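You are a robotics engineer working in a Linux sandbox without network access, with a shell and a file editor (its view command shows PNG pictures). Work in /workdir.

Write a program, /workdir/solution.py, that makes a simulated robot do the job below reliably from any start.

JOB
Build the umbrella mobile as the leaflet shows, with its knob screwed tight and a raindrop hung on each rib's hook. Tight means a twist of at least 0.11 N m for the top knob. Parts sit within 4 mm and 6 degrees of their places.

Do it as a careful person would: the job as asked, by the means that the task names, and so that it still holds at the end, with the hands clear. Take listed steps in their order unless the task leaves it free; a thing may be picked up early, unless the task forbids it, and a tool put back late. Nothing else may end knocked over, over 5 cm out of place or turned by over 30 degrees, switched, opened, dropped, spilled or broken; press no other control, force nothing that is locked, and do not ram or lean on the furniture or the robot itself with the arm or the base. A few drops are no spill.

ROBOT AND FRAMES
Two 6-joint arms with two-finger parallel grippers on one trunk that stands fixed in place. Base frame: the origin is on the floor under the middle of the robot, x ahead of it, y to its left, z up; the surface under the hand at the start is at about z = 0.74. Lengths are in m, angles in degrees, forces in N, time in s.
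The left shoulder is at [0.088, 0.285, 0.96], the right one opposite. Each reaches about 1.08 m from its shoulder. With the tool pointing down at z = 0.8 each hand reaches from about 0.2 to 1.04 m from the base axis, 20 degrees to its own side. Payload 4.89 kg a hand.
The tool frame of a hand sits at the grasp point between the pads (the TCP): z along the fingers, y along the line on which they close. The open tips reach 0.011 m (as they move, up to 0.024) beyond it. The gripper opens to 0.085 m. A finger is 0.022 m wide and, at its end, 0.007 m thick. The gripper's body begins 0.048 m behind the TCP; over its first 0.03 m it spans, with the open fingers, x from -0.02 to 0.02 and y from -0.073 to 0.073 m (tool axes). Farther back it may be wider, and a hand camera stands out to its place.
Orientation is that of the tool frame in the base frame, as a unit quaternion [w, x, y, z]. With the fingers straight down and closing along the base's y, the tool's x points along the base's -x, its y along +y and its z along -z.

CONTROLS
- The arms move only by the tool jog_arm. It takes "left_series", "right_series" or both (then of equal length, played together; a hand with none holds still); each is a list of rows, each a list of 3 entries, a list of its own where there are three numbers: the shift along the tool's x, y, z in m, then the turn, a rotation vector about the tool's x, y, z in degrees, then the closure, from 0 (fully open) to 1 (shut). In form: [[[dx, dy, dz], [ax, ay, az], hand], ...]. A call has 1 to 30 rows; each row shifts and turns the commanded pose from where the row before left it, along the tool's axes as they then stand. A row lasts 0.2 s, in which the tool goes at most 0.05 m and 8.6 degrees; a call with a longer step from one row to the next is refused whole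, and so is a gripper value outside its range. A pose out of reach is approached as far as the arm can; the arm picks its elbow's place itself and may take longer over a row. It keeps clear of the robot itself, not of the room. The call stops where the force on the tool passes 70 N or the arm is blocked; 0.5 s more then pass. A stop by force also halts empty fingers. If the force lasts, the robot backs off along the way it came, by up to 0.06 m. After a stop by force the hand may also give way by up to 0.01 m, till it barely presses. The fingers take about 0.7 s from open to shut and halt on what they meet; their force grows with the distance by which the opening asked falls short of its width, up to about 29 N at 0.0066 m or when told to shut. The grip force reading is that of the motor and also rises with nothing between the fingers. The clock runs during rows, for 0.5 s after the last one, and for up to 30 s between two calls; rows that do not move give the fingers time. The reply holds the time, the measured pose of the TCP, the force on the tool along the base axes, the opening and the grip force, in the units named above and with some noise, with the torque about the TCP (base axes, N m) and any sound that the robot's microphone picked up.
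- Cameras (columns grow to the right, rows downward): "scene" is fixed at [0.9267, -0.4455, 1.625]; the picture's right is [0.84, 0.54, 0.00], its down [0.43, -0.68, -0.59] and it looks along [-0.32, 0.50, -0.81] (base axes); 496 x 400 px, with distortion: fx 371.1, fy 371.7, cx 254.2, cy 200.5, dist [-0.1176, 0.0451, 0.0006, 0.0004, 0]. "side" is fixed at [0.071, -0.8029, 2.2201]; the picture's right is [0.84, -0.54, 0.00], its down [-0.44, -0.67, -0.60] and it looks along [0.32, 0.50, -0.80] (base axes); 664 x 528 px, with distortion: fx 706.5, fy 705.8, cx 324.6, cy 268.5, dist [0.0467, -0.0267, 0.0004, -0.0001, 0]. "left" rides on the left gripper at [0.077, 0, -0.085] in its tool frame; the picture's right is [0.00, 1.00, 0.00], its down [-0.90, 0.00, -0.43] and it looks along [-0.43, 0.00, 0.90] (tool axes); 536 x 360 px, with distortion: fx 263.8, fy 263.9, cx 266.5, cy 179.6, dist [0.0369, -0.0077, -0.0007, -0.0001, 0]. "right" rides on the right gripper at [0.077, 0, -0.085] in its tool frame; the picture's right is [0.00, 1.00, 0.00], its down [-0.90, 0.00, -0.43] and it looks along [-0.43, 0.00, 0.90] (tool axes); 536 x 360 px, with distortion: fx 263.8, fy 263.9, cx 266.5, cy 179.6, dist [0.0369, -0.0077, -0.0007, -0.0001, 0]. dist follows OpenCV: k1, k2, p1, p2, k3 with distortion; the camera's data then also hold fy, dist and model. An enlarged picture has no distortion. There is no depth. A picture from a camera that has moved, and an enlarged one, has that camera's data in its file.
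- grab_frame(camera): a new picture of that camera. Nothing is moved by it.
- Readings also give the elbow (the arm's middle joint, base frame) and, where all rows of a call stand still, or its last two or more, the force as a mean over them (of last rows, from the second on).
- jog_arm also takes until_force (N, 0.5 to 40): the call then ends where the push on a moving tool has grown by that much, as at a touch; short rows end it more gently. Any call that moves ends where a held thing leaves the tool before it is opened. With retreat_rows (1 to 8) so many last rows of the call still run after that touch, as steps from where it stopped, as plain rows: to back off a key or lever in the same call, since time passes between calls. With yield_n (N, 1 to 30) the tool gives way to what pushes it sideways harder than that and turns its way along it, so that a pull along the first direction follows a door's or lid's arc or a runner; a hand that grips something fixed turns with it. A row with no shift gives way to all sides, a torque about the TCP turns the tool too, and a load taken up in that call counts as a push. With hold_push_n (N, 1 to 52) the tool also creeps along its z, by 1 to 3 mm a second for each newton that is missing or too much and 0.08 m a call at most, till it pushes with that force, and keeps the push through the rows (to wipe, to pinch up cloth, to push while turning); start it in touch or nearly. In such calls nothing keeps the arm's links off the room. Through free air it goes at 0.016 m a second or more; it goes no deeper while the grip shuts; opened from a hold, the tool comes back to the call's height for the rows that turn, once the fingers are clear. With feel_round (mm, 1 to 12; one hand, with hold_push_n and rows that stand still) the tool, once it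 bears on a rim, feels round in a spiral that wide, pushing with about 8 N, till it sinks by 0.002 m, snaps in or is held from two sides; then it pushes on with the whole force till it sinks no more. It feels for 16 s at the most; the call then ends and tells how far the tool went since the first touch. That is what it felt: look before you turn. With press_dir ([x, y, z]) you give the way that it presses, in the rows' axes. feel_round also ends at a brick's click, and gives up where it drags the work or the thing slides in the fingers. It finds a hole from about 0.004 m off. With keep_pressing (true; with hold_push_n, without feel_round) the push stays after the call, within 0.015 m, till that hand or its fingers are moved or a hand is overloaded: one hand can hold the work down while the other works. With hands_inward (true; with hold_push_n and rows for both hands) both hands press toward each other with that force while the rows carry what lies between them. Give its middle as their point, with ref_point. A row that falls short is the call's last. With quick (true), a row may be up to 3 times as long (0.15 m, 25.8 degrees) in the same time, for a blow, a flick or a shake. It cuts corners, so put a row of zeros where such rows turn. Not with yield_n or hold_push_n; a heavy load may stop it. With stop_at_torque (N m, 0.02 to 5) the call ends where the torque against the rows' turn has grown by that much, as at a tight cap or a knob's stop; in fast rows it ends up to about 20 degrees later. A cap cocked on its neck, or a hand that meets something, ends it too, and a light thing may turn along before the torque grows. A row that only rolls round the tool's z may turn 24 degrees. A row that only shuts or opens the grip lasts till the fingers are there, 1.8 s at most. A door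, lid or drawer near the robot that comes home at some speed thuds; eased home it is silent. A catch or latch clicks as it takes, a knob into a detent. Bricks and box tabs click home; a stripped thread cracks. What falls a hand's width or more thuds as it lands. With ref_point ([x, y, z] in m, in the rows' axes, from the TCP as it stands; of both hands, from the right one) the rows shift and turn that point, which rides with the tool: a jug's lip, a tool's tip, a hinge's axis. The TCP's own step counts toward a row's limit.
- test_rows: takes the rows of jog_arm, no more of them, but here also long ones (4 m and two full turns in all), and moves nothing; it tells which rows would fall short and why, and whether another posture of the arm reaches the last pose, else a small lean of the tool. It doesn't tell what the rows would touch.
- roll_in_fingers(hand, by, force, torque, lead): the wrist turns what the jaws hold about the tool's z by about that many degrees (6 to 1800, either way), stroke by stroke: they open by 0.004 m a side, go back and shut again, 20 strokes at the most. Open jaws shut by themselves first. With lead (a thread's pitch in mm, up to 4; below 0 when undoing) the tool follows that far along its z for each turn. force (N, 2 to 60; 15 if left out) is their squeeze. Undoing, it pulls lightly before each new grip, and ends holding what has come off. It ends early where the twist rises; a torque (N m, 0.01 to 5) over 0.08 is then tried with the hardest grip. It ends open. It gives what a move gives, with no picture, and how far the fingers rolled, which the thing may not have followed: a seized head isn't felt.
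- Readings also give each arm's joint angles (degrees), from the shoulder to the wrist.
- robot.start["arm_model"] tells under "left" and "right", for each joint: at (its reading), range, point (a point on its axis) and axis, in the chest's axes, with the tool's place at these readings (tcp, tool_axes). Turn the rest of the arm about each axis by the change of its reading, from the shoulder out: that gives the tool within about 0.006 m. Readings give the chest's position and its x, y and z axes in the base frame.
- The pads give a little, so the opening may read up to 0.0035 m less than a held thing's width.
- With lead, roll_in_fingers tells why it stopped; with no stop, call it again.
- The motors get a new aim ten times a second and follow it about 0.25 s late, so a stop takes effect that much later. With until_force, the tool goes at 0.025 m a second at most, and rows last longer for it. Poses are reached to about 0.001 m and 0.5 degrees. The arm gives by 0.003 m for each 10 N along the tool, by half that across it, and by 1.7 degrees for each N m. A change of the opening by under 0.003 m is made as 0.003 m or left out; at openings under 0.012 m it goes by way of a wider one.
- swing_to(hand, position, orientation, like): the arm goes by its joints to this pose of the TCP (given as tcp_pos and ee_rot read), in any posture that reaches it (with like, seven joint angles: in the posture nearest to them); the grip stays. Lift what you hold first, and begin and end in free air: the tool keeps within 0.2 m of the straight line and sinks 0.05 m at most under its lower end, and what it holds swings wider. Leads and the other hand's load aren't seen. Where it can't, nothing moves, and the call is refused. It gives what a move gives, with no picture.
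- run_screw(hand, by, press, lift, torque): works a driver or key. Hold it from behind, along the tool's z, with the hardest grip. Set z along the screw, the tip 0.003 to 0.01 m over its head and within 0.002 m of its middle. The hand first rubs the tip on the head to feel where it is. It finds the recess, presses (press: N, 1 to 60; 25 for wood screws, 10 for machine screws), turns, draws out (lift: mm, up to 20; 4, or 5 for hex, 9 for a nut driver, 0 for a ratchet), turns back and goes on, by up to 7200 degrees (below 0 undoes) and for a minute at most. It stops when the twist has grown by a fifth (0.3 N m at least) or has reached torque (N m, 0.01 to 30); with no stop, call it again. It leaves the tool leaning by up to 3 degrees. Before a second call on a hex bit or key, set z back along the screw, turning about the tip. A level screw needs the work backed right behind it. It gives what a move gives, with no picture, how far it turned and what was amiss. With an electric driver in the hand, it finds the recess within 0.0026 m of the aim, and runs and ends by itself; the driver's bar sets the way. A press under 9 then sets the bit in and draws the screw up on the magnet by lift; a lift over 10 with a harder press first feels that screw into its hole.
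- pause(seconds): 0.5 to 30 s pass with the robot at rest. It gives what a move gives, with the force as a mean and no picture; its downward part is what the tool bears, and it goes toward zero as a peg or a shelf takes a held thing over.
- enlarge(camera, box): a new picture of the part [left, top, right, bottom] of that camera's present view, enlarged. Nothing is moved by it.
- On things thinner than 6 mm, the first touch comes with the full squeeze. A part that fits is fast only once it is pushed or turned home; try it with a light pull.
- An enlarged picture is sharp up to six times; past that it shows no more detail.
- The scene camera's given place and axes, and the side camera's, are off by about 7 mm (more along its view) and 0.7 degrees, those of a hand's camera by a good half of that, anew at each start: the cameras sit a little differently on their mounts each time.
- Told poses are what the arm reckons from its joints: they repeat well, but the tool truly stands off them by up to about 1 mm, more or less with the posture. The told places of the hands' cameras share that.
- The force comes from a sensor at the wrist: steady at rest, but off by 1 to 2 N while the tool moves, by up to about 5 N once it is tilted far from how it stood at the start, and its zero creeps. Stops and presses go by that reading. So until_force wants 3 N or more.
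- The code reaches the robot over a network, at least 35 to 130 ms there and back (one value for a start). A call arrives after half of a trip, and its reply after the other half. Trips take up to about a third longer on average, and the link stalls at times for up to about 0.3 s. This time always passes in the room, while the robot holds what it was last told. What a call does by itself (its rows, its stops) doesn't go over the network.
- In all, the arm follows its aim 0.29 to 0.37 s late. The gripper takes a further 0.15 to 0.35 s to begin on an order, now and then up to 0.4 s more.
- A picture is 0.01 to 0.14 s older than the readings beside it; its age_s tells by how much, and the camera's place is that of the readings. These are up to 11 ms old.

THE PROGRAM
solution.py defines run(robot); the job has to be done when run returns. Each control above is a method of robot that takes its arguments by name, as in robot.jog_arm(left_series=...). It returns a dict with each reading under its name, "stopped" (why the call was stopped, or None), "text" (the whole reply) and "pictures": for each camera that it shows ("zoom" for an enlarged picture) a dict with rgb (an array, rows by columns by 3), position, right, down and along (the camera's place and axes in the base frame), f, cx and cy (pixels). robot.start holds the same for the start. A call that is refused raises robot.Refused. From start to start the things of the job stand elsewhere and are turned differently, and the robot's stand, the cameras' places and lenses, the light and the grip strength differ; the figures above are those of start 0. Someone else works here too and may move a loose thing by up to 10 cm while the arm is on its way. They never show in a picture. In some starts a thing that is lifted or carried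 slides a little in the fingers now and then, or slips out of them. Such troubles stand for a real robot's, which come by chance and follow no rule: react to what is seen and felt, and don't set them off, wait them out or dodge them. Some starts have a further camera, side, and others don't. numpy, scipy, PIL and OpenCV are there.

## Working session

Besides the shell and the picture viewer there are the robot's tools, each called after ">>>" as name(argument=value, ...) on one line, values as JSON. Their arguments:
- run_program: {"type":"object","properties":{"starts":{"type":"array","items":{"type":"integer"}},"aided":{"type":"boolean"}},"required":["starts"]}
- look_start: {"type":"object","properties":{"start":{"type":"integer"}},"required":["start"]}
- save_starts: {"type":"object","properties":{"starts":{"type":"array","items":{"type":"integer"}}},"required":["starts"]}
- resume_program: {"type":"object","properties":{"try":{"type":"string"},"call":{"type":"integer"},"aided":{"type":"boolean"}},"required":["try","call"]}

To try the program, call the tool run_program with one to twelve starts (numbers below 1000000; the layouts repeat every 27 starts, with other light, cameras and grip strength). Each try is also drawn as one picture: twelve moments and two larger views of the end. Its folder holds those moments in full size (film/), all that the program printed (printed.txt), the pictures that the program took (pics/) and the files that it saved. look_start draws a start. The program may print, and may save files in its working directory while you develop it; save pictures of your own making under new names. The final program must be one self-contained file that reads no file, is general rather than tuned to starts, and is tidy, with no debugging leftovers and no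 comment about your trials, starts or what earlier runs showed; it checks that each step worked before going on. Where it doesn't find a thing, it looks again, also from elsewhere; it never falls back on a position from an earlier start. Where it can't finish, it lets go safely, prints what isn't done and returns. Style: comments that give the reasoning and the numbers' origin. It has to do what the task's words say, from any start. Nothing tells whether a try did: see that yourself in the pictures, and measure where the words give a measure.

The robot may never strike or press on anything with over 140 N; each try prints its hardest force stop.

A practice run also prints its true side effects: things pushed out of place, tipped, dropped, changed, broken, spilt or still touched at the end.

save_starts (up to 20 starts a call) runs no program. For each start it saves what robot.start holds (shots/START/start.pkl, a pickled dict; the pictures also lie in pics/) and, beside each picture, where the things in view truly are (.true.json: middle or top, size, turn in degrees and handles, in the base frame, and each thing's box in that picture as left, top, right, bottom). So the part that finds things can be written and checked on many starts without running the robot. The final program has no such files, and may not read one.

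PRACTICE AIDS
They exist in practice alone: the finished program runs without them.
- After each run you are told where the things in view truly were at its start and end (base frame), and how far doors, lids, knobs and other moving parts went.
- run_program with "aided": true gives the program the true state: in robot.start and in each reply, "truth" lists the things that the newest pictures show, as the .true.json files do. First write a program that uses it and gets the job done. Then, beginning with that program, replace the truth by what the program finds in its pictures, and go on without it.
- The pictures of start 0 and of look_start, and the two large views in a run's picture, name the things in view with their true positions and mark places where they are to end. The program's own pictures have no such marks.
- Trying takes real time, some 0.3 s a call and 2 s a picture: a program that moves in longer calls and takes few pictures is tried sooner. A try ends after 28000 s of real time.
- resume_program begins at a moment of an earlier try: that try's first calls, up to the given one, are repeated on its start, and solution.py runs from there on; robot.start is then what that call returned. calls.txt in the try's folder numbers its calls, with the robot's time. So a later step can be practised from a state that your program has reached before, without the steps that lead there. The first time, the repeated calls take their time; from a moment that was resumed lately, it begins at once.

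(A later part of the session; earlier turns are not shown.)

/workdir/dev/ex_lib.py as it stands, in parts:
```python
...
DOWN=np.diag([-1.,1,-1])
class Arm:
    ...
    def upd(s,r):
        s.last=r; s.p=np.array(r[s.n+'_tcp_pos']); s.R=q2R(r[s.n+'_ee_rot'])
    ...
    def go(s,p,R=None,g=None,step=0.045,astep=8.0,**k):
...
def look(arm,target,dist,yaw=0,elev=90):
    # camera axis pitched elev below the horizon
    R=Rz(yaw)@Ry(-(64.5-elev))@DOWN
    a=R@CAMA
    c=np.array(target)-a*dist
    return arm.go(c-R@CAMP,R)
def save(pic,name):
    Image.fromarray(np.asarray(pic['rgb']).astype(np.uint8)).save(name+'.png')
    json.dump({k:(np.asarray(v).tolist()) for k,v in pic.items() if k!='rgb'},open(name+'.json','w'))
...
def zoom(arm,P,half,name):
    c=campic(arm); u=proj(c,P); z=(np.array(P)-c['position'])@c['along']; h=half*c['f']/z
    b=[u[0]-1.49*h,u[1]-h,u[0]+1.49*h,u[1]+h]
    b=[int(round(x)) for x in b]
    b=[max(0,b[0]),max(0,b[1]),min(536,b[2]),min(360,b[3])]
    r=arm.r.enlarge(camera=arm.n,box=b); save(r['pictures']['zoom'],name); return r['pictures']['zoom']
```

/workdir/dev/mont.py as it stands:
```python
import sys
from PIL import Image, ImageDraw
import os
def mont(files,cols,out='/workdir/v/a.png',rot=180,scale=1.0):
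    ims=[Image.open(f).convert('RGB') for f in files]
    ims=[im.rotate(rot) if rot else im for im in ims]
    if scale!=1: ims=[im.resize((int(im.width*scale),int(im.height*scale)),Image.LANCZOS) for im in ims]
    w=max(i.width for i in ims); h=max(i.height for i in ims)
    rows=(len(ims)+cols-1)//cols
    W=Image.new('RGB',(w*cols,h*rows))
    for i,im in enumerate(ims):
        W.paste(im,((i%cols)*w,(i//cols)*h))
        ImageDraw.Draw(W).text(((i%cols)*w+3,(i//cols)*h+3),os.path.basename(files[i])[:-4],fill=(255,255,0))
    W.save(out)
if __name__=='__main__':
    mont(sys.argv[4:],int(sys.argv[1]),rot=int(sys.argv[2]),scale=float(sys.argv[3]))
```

View /workdir/v/b.png

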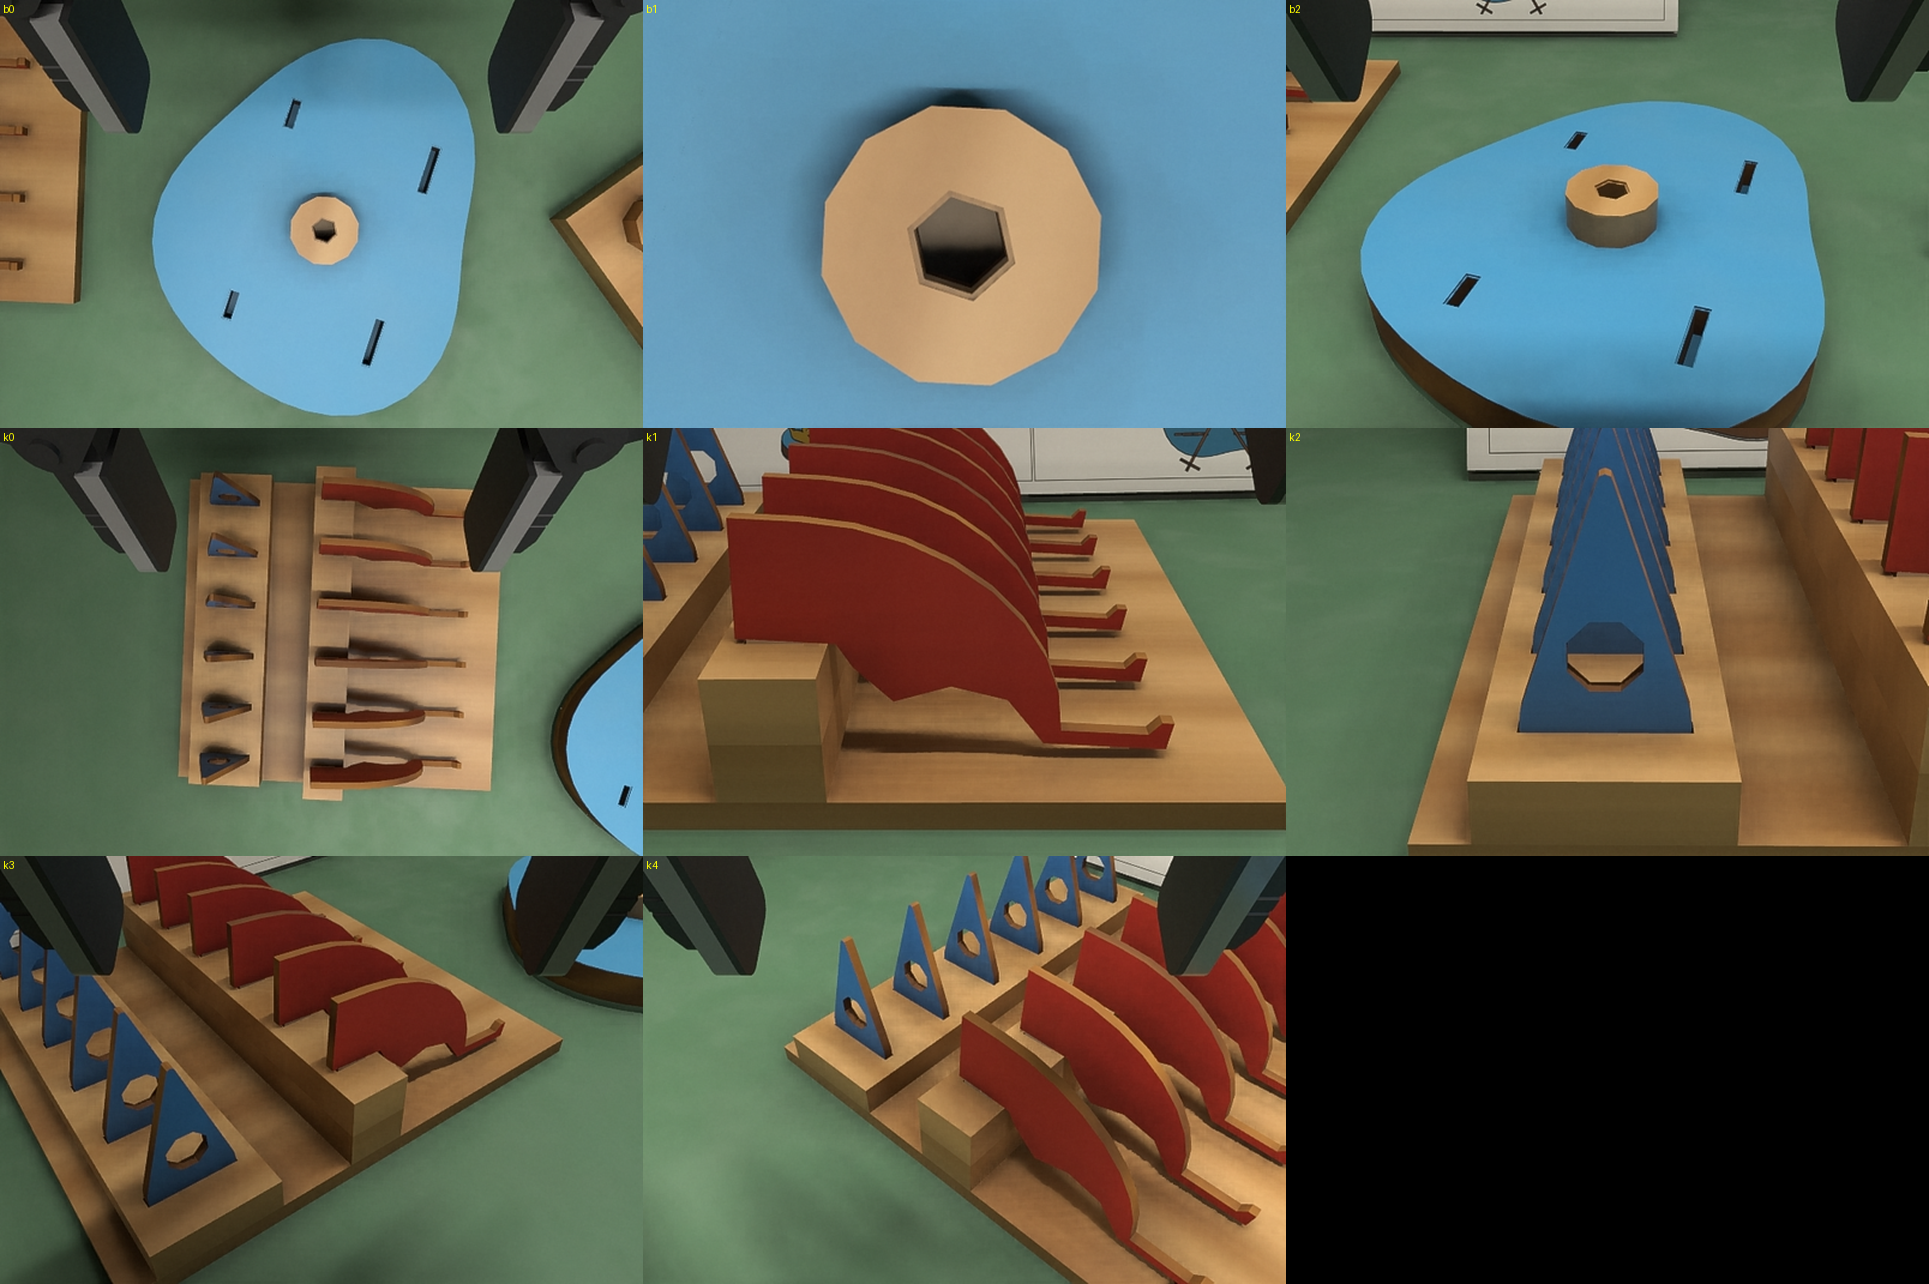

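View /workdir/v/a.png

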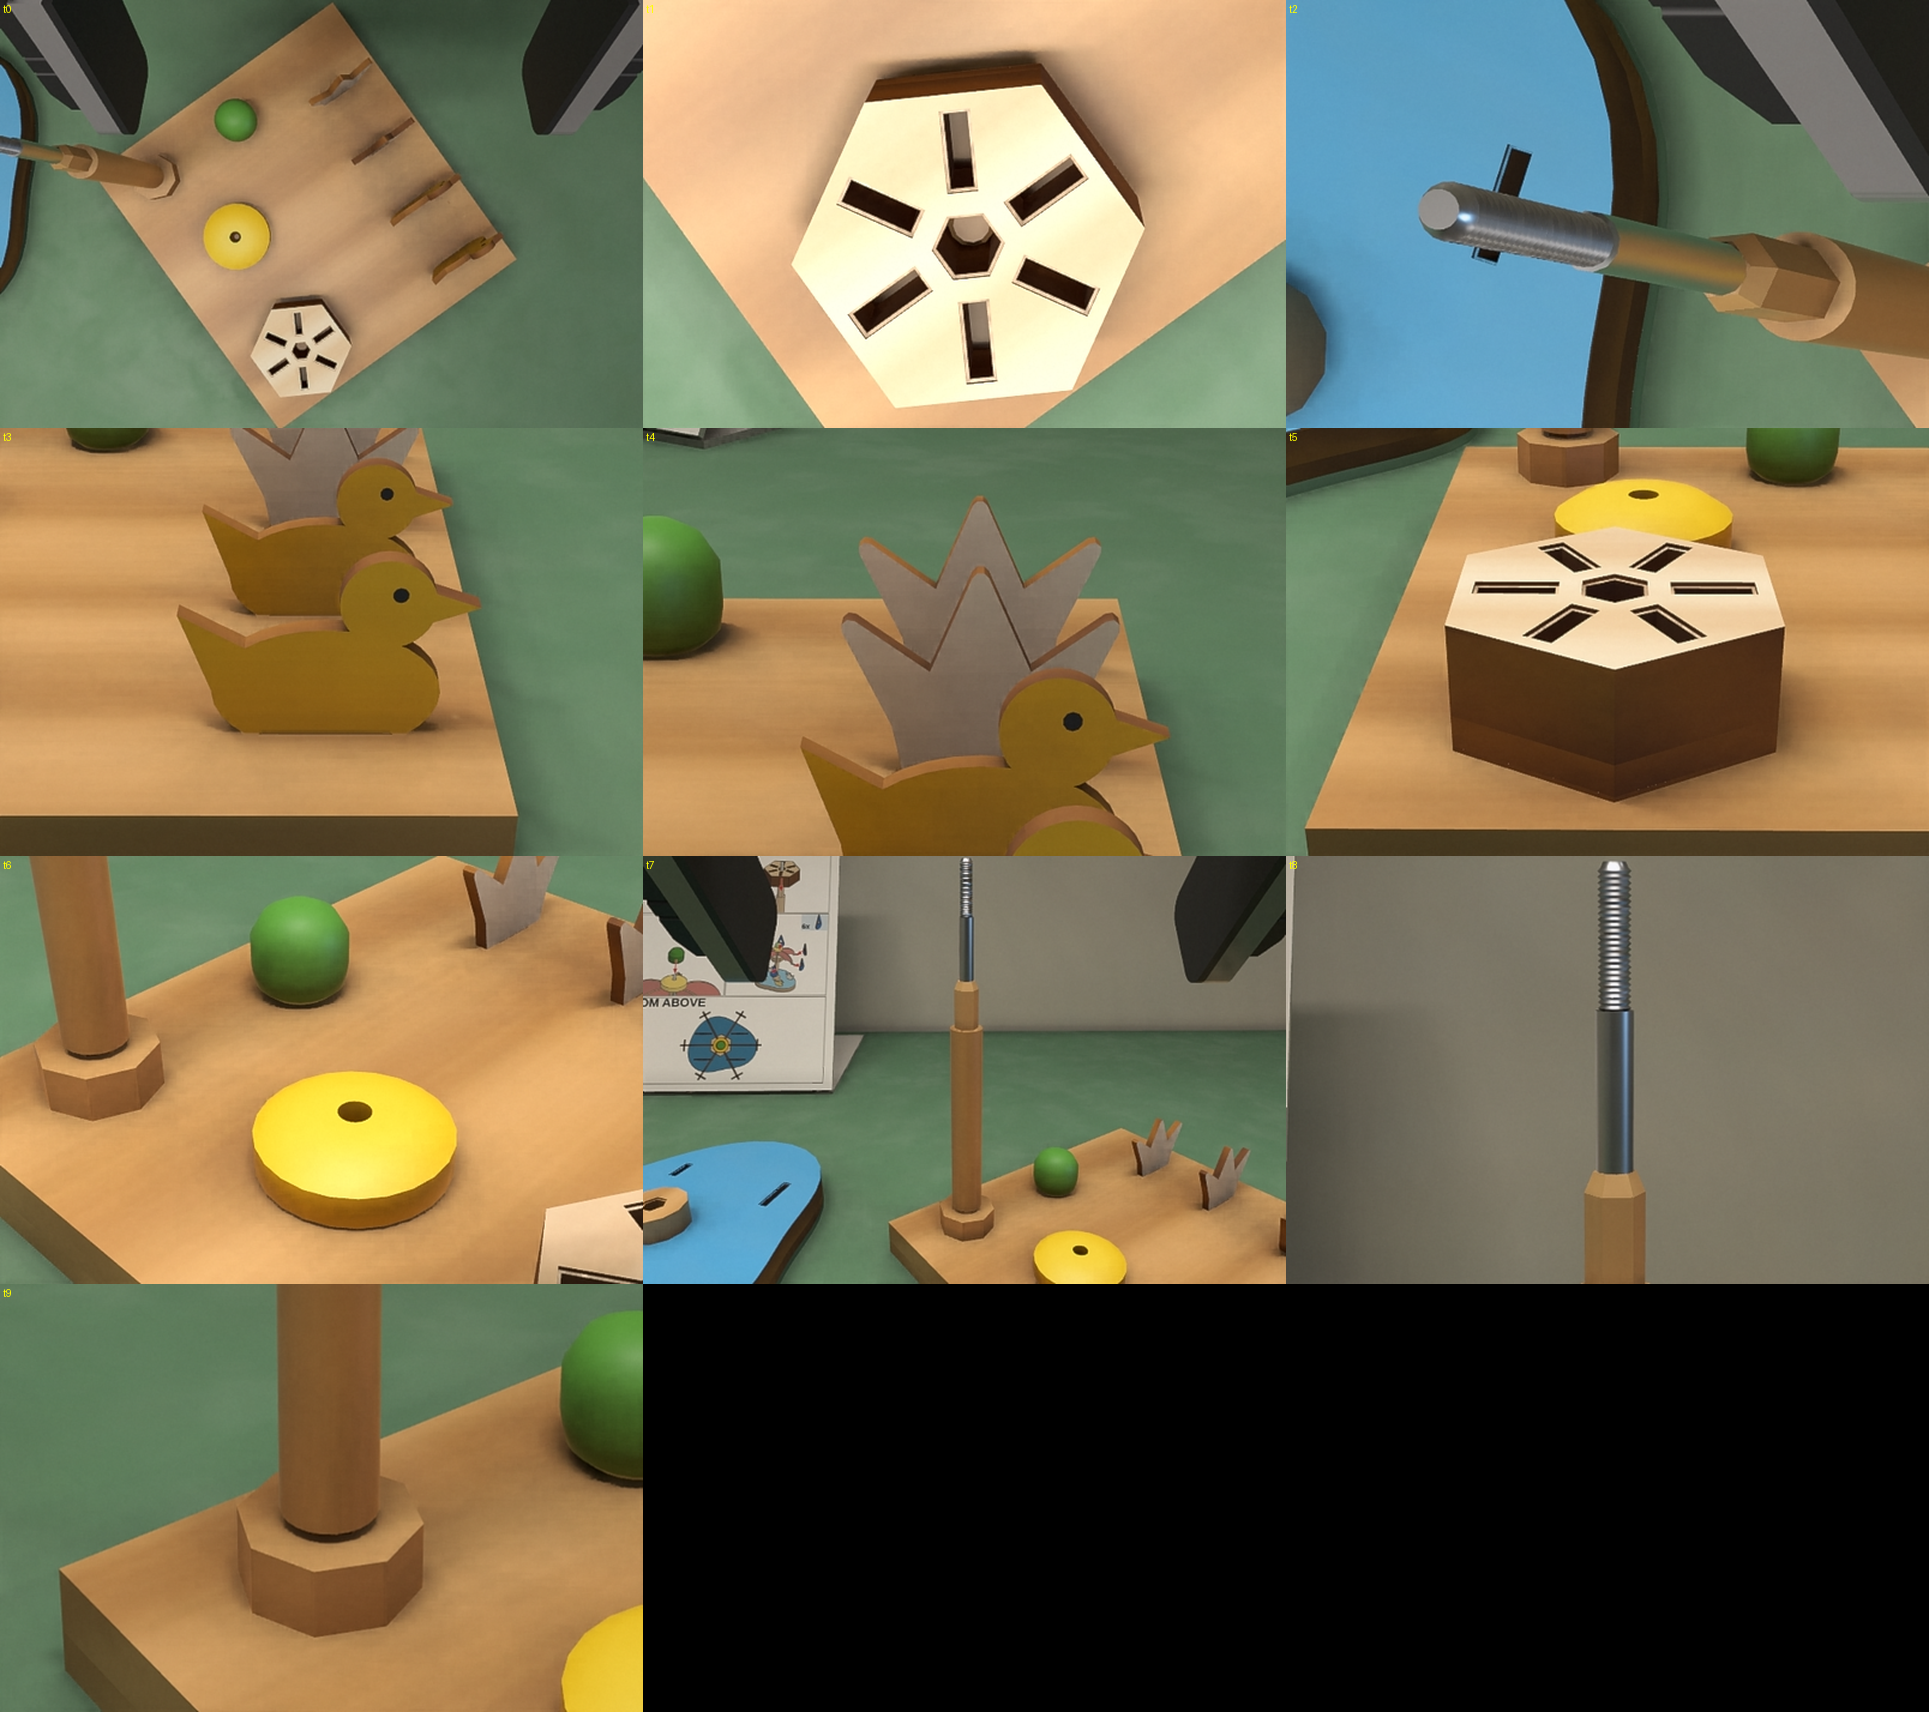

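```bash
cd /workdir; python3 - <<'EOF'
import pickle,numpy as np
from PIL import Image
W=Image.new('RGB',(482*4,324*4))
for s in range(14):
    d=pickle.load(open(f'shots/{s}/start.pkl','rb'))
    p=d['pictures']
    print(s,d['chest position'],d['left_tcp_pos'],d['right_tcp_pos'],d['left_grip_width'],[(k,p[k]['rgb'].shape[:2],p[k]['f'],p[k]['cx'],p[k]['cy'],p[k].get('model')) for k in ('left','right')],p['left'].get('dist'),list(p), np.round(np.array(p['left']['position'])-d['left_tcp_pos'],3),p['left']['along'], np.round(p['scene']['position'],2))
for i,s in enumerate((1,2,4,5,6,8,11,13)):
    for j,c in enumerate(('left','right')):
        W.paste(Image.open(f'shots/{s}/pics/000_{c}.png').rotate(180).resize((482,324)),(((2*i+j)%4)*482,((2*i+j)//4)*324))
W.save('v/a.png')
EOF
```

```text
0 [0.0001, -0.0, 0.96] [0.5651, 0.3861, 1.0526] [0.526, -0.1914, 1.0472] 0.0851 [('left', (360, 536), 263.8, 266.5, 179.6, 'radial'), ('right', (360, 536), 263.8, 266.5, 179.6, 'radial')] [ 0.0369 -0.0077 -0.0007 -0.0001  0.    ] ['scene', 'right', 'left', 'side'] [-0.077 -0.     0.085] [ 0.4301  0.001  -0.9028] [ 0.93 -0.45  1.62]
1 [0.0002, -0.0002, 0.96] [0.6814, 0.3868, 1.0129] [0.5335, -0.1714, 1.0054] 0.0852 [('left', (360, 536), 263.8, 266.5, 179.6, 'radial'), ('right', (360, 536), 263.8, 266.5, 179.6, 'radial')] [ 0.0369 -0.0077 -0.0007 -0.0001  0.    ] ['scene', 'right', 'left', 'side'] [-0.077  0.     0.084] [ 0.4304  0.0013 -0.9026] [ 0.95 -1.    2.21]
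2 [0.0, 0.0001, 0.9601] [0.5107, 0.2313, 1.0633] [0.5369, -0.1626, 1.0487] 0.0853 [('left', (360, 536), 263.8, 266.5, 179.6, 'radial'), ('right', (360, 536), 263.8, 266.5, 179.6, 'radial')] [ 0.0369 -0.0077 -0.0007 -0.0001  0.    ] ['scene', 'right', 'left', 'side'] [-0.077 -0.     0.085] [ 4.303e-01 -8.000e-04 -9.027e-01] [ 0.52 -0.75  1.4 ]
3 [-0.0002, -0.0001, 0.9601] [0.688, 0.4014, 1.0622] [0.5444, -0.1347, 1.0646] 0.0853 [('left', (360, 536), 263.8, 266.5, 179.6, 'radial'), ('right', (360, 536), 263.8, 266.5, 179.6, 'radial')] [ 0.0369 -0.0077 -0.0007 -0.0001  0.    ] ['scene', 'right', 'left', 'side'] [-0.077  0.     0.085] [ 4.299e-01 -6.000e-04 -9.029e-01] [ 0.87 -0.51  1.66]
4 [-0.0, -0.0001, 0.9599] [0.6601, 0.3447, 1.0828] [0.5329, -0.173, 1.0661] 0.0851 [('left', (360, 536), 263.8, 266.5, 179.6, 'radial'), ('right', (360, 536), 263.8, 266.5, 179.6, 'radial')] [ 0.0369 -0.0077 -0.0007 -0.0001  0.    ] ['scene', 'right', 'left', 'side'] [-0.077  0.     0.085] [ 0.4303 -0.0011 -0.9026] [ 0.94 -0.54  1.58]
5 [0.0003, 0.0, 0.9599] [0.5321, 0.2968, 1.0171] [0.6344, -0.2422, 1.0675] 0.0853 [('left', (360, 536), 263.8, 266.5, 179.6, 'radial'), ('right', (360, 536), 263.8, 266.5, 179.6, 'radial')] [ 0.0369 -0.0077 -0.0007 -0.0001  0.    ] ['scene', 'right', 'left', 'side'] [-0.077  0.     0.084] [ 0.4308  0.001  -0.9024] [ 0.89 -0.69  1.44]
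6 [0.0001, -0.0, 0.96] [0.7141, 0.3579, 0.9844] [0.5399, -0.1523, 0.9924] 0.0851 [('left', (360, 536), 263.8, 266.5, 179.6, 'radial'), ('right', (360, 536), 263.8, 266.5, 179.6, 'radial')] [ 0.0369 -0.0077 -0.0007 -0.0001  0.    ] ['scene', 'right', 'left', 'side'] [-0.076  0.     0.085] [ 4.296e-01 -2.000e-04 -9.030e-01] [ 0.62 -0.62  1.48]
7 [-0.0, 0.0, 0.9598] [0.7058, 0.3645, 1.0373] [0.5321, -0.1766, 0.9829] 0.0853 [('left', (360, 536), 263.8, 266.5, 179.6, 'radial'), ('right', (360, 536), 263.8, 266.5, 179.6, 'radial')] [ 0.0369 -0.0077 -0.0007 -0.0001  0.    ] ['scene', 'right', 'left', 'side'] [-0.077  0.     0.084] [ 4.306e-01 -5.000e-04 -9.025e-01] [ 0.91 -0.55  1.55]
8 [0.0, -0.0002, 0.9599] [0.5436, 0.3484, 1.0627] [0.5521, -0.0988, 1.0538] 0.0851 [('left', (360, 536), 263.8, 266.5, 179.6, 'radial'), ('right', (360, 536), 263.8, 266.5, 179.6, 'radial')] [ 0.0369 -0.0077 -0.0007 -0.0001  0.    ] ['scene', 'right', 'left', 'side'] [-0.076  0.     0.084] [ 4.302e-01 -6.000e-04 -9.027e-01] [ 0.83 -0.68  1.35]
9 [0.0001, -0.0, 0.96] [0.4645, 0.3135, 1.0867] [0.5706, -0.1974, 1.0637] 0.0853 [('left', (360, 536), 263.8, 266.5, 179.6, 'radial'), ('right', (360, 536), 263.8, 266.5, 179.6, 'radial')] [ 0.0369 -0.0077 -0.0007 -0.0001  0.    ] ['scene', 'right', 'left', 'side'] [-0.077  0.     0.085] [ 4.292e-01  5.000e-04 -9.032e-01] [ 0.93 -0.54  1.54]
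10 [0.0001, 0.0001, 0.96] [0.6492, 0.4004, 1.0446] [0.5379, -0.1571, 1.0528] 0.0851 [('left', (360, 536), 263.8, 266.5, 179.6, 'radial'), ('right', (360, 536), 263.8, 266.5, 179.6, 'radial')] [ 0.0369 -0.0077 -0.0007 -0.0001  0.    ] ['scene', 'right', 'left', 'side'] [-0.077  0.     0.085] [ 4.310e-01 -4.000e-04 -9.023e-01] [ 0.47 -0.66  1.48]
11 [-0.0001, 0.0, 0.9601] [0.63, 0.3852, 1.0472] [0.6421, -0.2192, 1.0173] 0.0853 [('left', (360, 536), 263.8, 266.5, 179.6, 'radial'), ('right', (360, 536), 263.8, 266.5, 179.6, 'radial')] [ 0.0369 -0.0077 -0.0007 -0.0001  0.    ] ['scene', 'right', 'left', 'side'] [-0.077  0.     0.085] [ 4.305e-01  4.000e-04 -9.026e-01] [ 0.   -0.76  2.24]
12 [0.0001, 0.0, 0.96] [0.672, 0.4, 1.0865] [0.6498, -0.2427, 1.0849] 0.0853 [('left', (360, 536), 263.8, 266.5, 179.6, 'radial'), ('right', (360, 536), 263.8, 266.5, 179.6, 'radial')] [ 0.0369 -0.0077 -0.0007 -0.0001  0.    ] ['scene', 'right', 'left', 'side'] [-0.076  0.     0.085] [ 0.43   -0.0018 -0.9028] [ 0.97 -0.44  1.62]
13 [0.0, -0.0001, 0.96] [0.6238, 0.3649, 1.0096] [0.5433, -0.1399, 1.0036] 0.0851 [('left', (360, 536), 263.8, 266.5, 179.6, 'radial'), ('right', (360, 536), 263.8, 266.5, 179.6, 'radial')] [ 0.0369 -0.0077 -0.0007 -0.0001  0.    ] ['scene', 'right', 'left', 'side'] [-0.078  0.     0.084] [ 4.314e-01  3.000e-04 -9.022e-01] [ 0.55 -0.61  1.57]
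```

View /workdir/v/a.png

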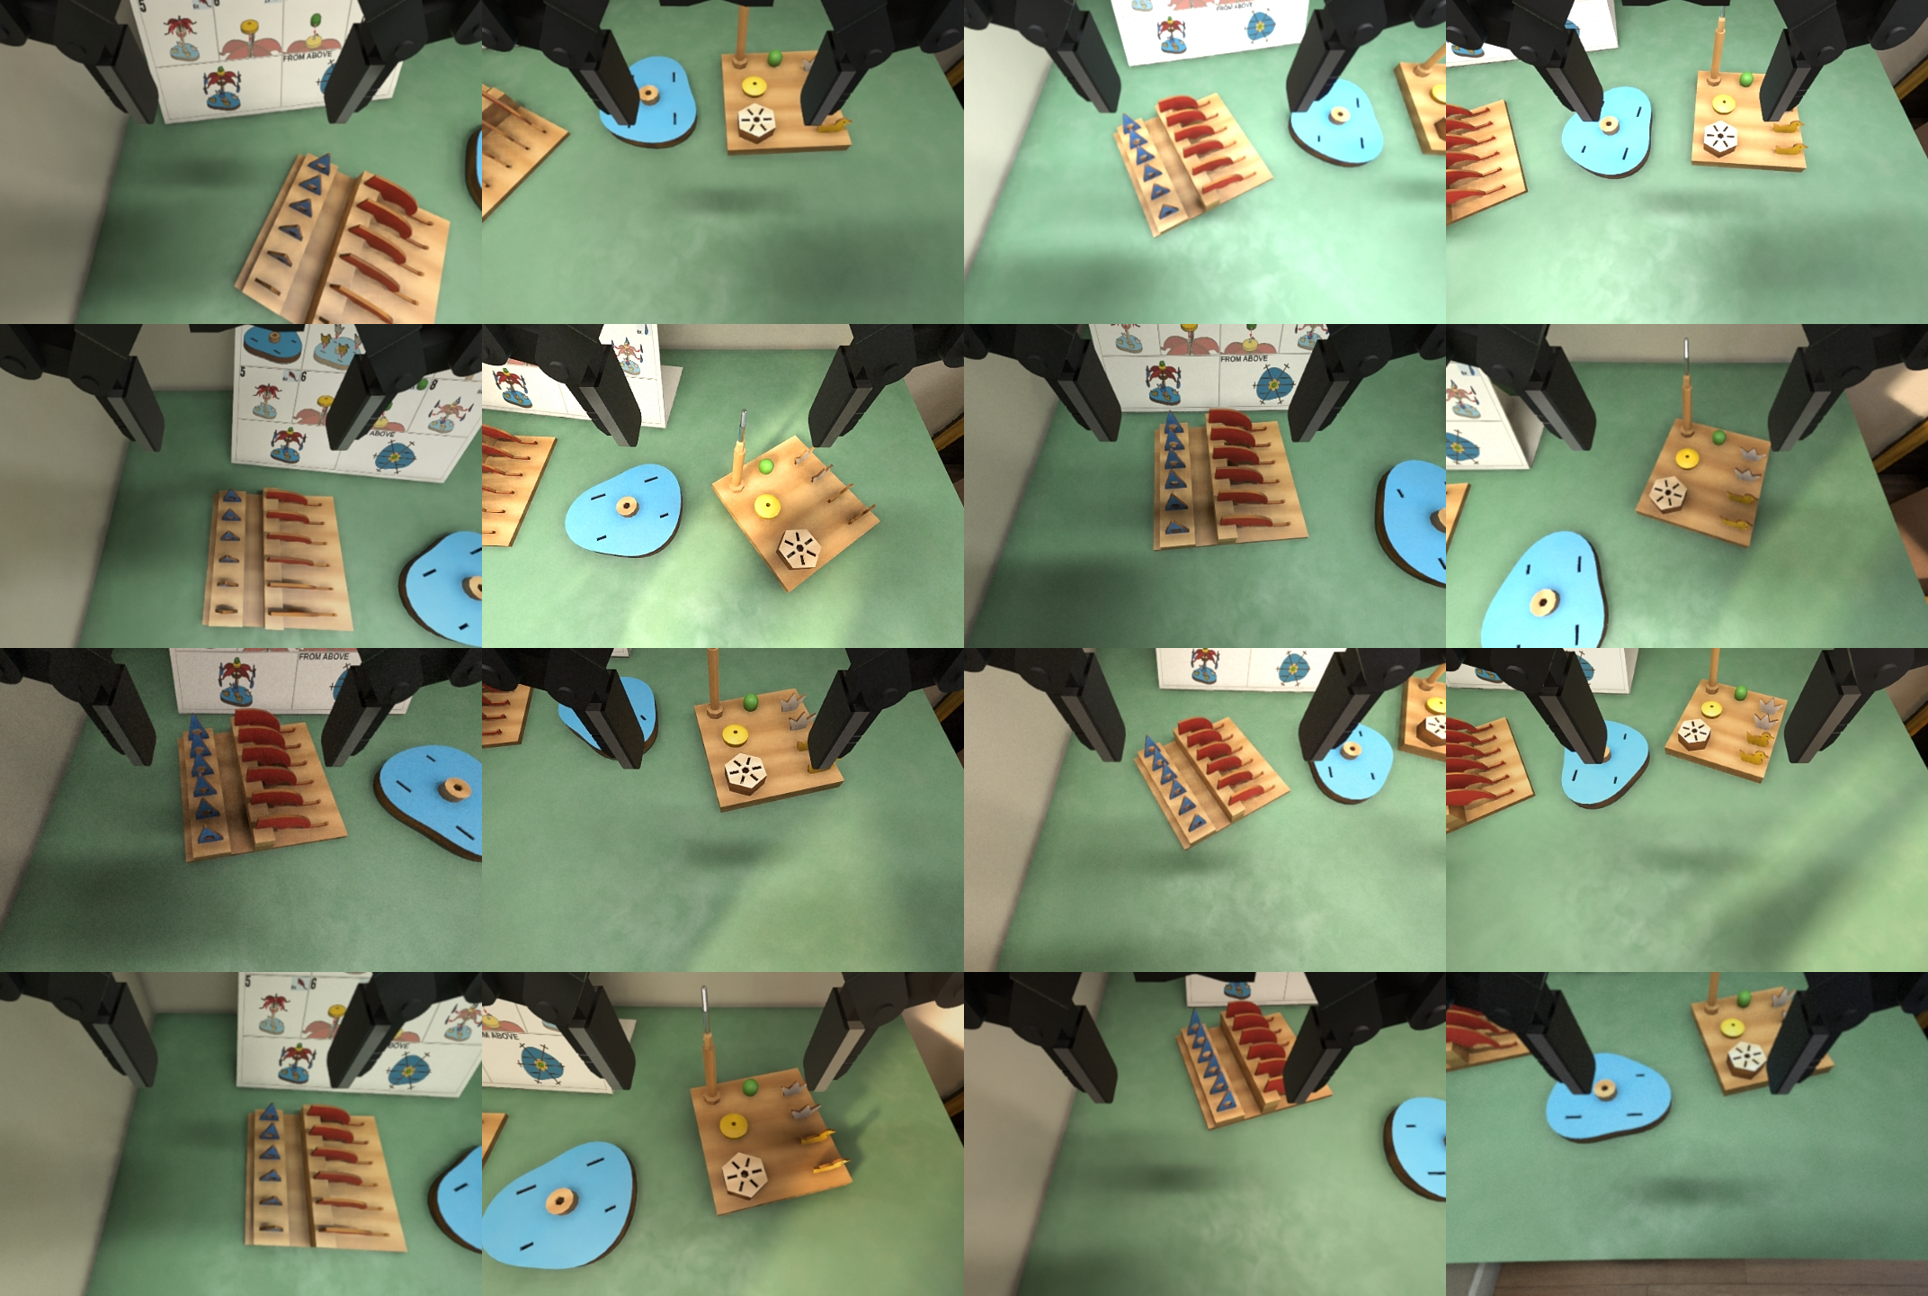

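```bash
cd /workdir
cat > dev/ex1.py <<'EOF'
def run(robot):
    L=Arm(robot,'left'); R=Arm(robot,'right')
    def settle(a):
        a.upd(robot.pause(seconds=0.6))
    def shot(a,P,dist,yaw,elev,half,name):
        look(a,P,dist,yaw,elev); settle(a); zoom(a,P,half,name)
    B=[0.655,0.022,0.765]
    R.go([0.45,-0.45,1.1])
    for a,n,sg in ((L,'L',1),(R,'R',-1)):
        for i,(yaw,el) in enumerate([(0,64.5),(0,90),(0,40),(-70*sg,64.5),(-70*sg,35),(-130*sg,64.5),(0,64.5),(70*sg,64.5)]):
            if i==6: look(a,B,0.3,yaw,el); continue
            shot(a,B,0.30 if a is R else 0.27,yaw,el,0.10,f'{n}b{i}')
            if i in (0,3): zoom(a,[0.655,0.022,0.77],0.035,f'{n}c{i}')
        if a is L:
            K=[0.725,0.28,0.775]
            for i,(yaw,el) in enumerate([(0,64.5),(0,90),(0,35),(-60,55),(50,60)]):
                shot(a,K,0.28,yaw,el,0.125,f'Lk{i}')
            L.go([0.45,0.45,1.1],DOWN)
    T=[0.625,-0.26,0.765]
    for i,(yaw,el) in enumerate([(0,64.5),(0,90),(36,35),(90,55),(-40,64.5)]):
        shot(R,T,0.34,yaw,el,0.135,f'Rt{i}')
        zoom(R,[0.541,-0.246,0.78],0.04,f'Rh{i}')
EOF
cat dev/ex_lib.py dev/ex1.py > solution.py
```

```text
(no output)
```

>>> run_program(starts=[0], aided=true)

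```text
start 0: the program ran to its end; ended at 104 s after 85 calls; force stops 0; side effects: none; picture: runs/005_start0/film.png
truly, at the start (base frame, m): puddle base middle [0.659, 0.022, 0.758], turned -18.0 degrees; plywood duck middle [0.6, -0.352, 0.772], turned -54.0 degrees; plywood duck middle [0.637, -0.326, 0.772], turned -54.0 degrees; plywood splash middle [0.674, -0.299, 0.772], turned -54.0 degrees; plywood splash middle [0.712, -0.272, 0.772], turned -54.0 degrees; mobile mast middle [0.653, -0.149, 0.849], turned -54.0 degrees; slotted hub middle [0.541, -0.246, 0.772], turned -54.0 degrees; umbrella rib middle [0.634, 0.234, 0.782], turned -92.0 degrees; hanging raindrop middle [0.639, 0.349, 0.781], turned -92.0 degrees; umbrella rib middle [0.67, 0.233, 0.782], turned -92.0 degrees; hanging raindrop middle [0.675, 0.348, 0.781], turned -92.0 degrees; umbrella rib middle [0.706, 0.231, 0.782], turned -92.0 degrees; hanging raindrop middle [0.711, 0.346, 0.781], turned -92.0 degrees; umbrella rib middle [0.742, 0.23, 0.782], turned -92.0 degrees; hanging raindrop middle [0.747, 0.345, 0.781], turned -92.0 degrees; umbrella rib middle [0.778, 0.228, 0.782], turned -92.0 degrees
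truly, at the end (base frame, m): puddle base middle [0.659, 0.022, 0.758], turned -18.0 degrees; plywood duck middle [0.6, -0.352, 0.772], turned -54.0 degrees; plywood duck middle [0.637, -0.326, 0.772], turned -54.0 degrees; plywood splash middle [0.674, -0.299, 0.772], turned -54.0 degrees; plywood splash middle [0.712, -0.272, 0.772], turned -54.0 degrees; mobile mast middle [0.652, -0.152, 0.85], turned -54.0 degrees; slotted hub middle [0.541, -0.246, 0.772], turned -54.0 degrees; umbrella rib middle [0.634, 0.234, 0.782], turned -92.0 degrees; hanging raindrop middle [0.639, 0.349, 0.781], turned -92.0 degrees; umbrella rib middle [0.67, 0.233, 0.782], turned -92.0 degrees; hanging raindrop middle [0.675, 0.348, 0.781], turned -92.0 degrees; umbrella rib middle [0.706, 0.231, 0.782], turned -92.0 degrees; hanging raindrop middle [0.711, 0.346, 0.781], turned -92.0 degrees; umbrella rib middle [0.742, 0.23, 0.782], turned -92.0 degrees; hanging raindrop middle [0.747, 0.345, 0.781], turned -92.0 degrees; umbrella rib middle [0.778, 0.228, 0.782], turned -92.0 degrees
```

```bash
cd /workdir; python3 dev/mont.py 6 180 0.6 runs/005_start0/[LR]*.png; cat runs/005_start0/printed.txt
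```

```text
(no output)
```

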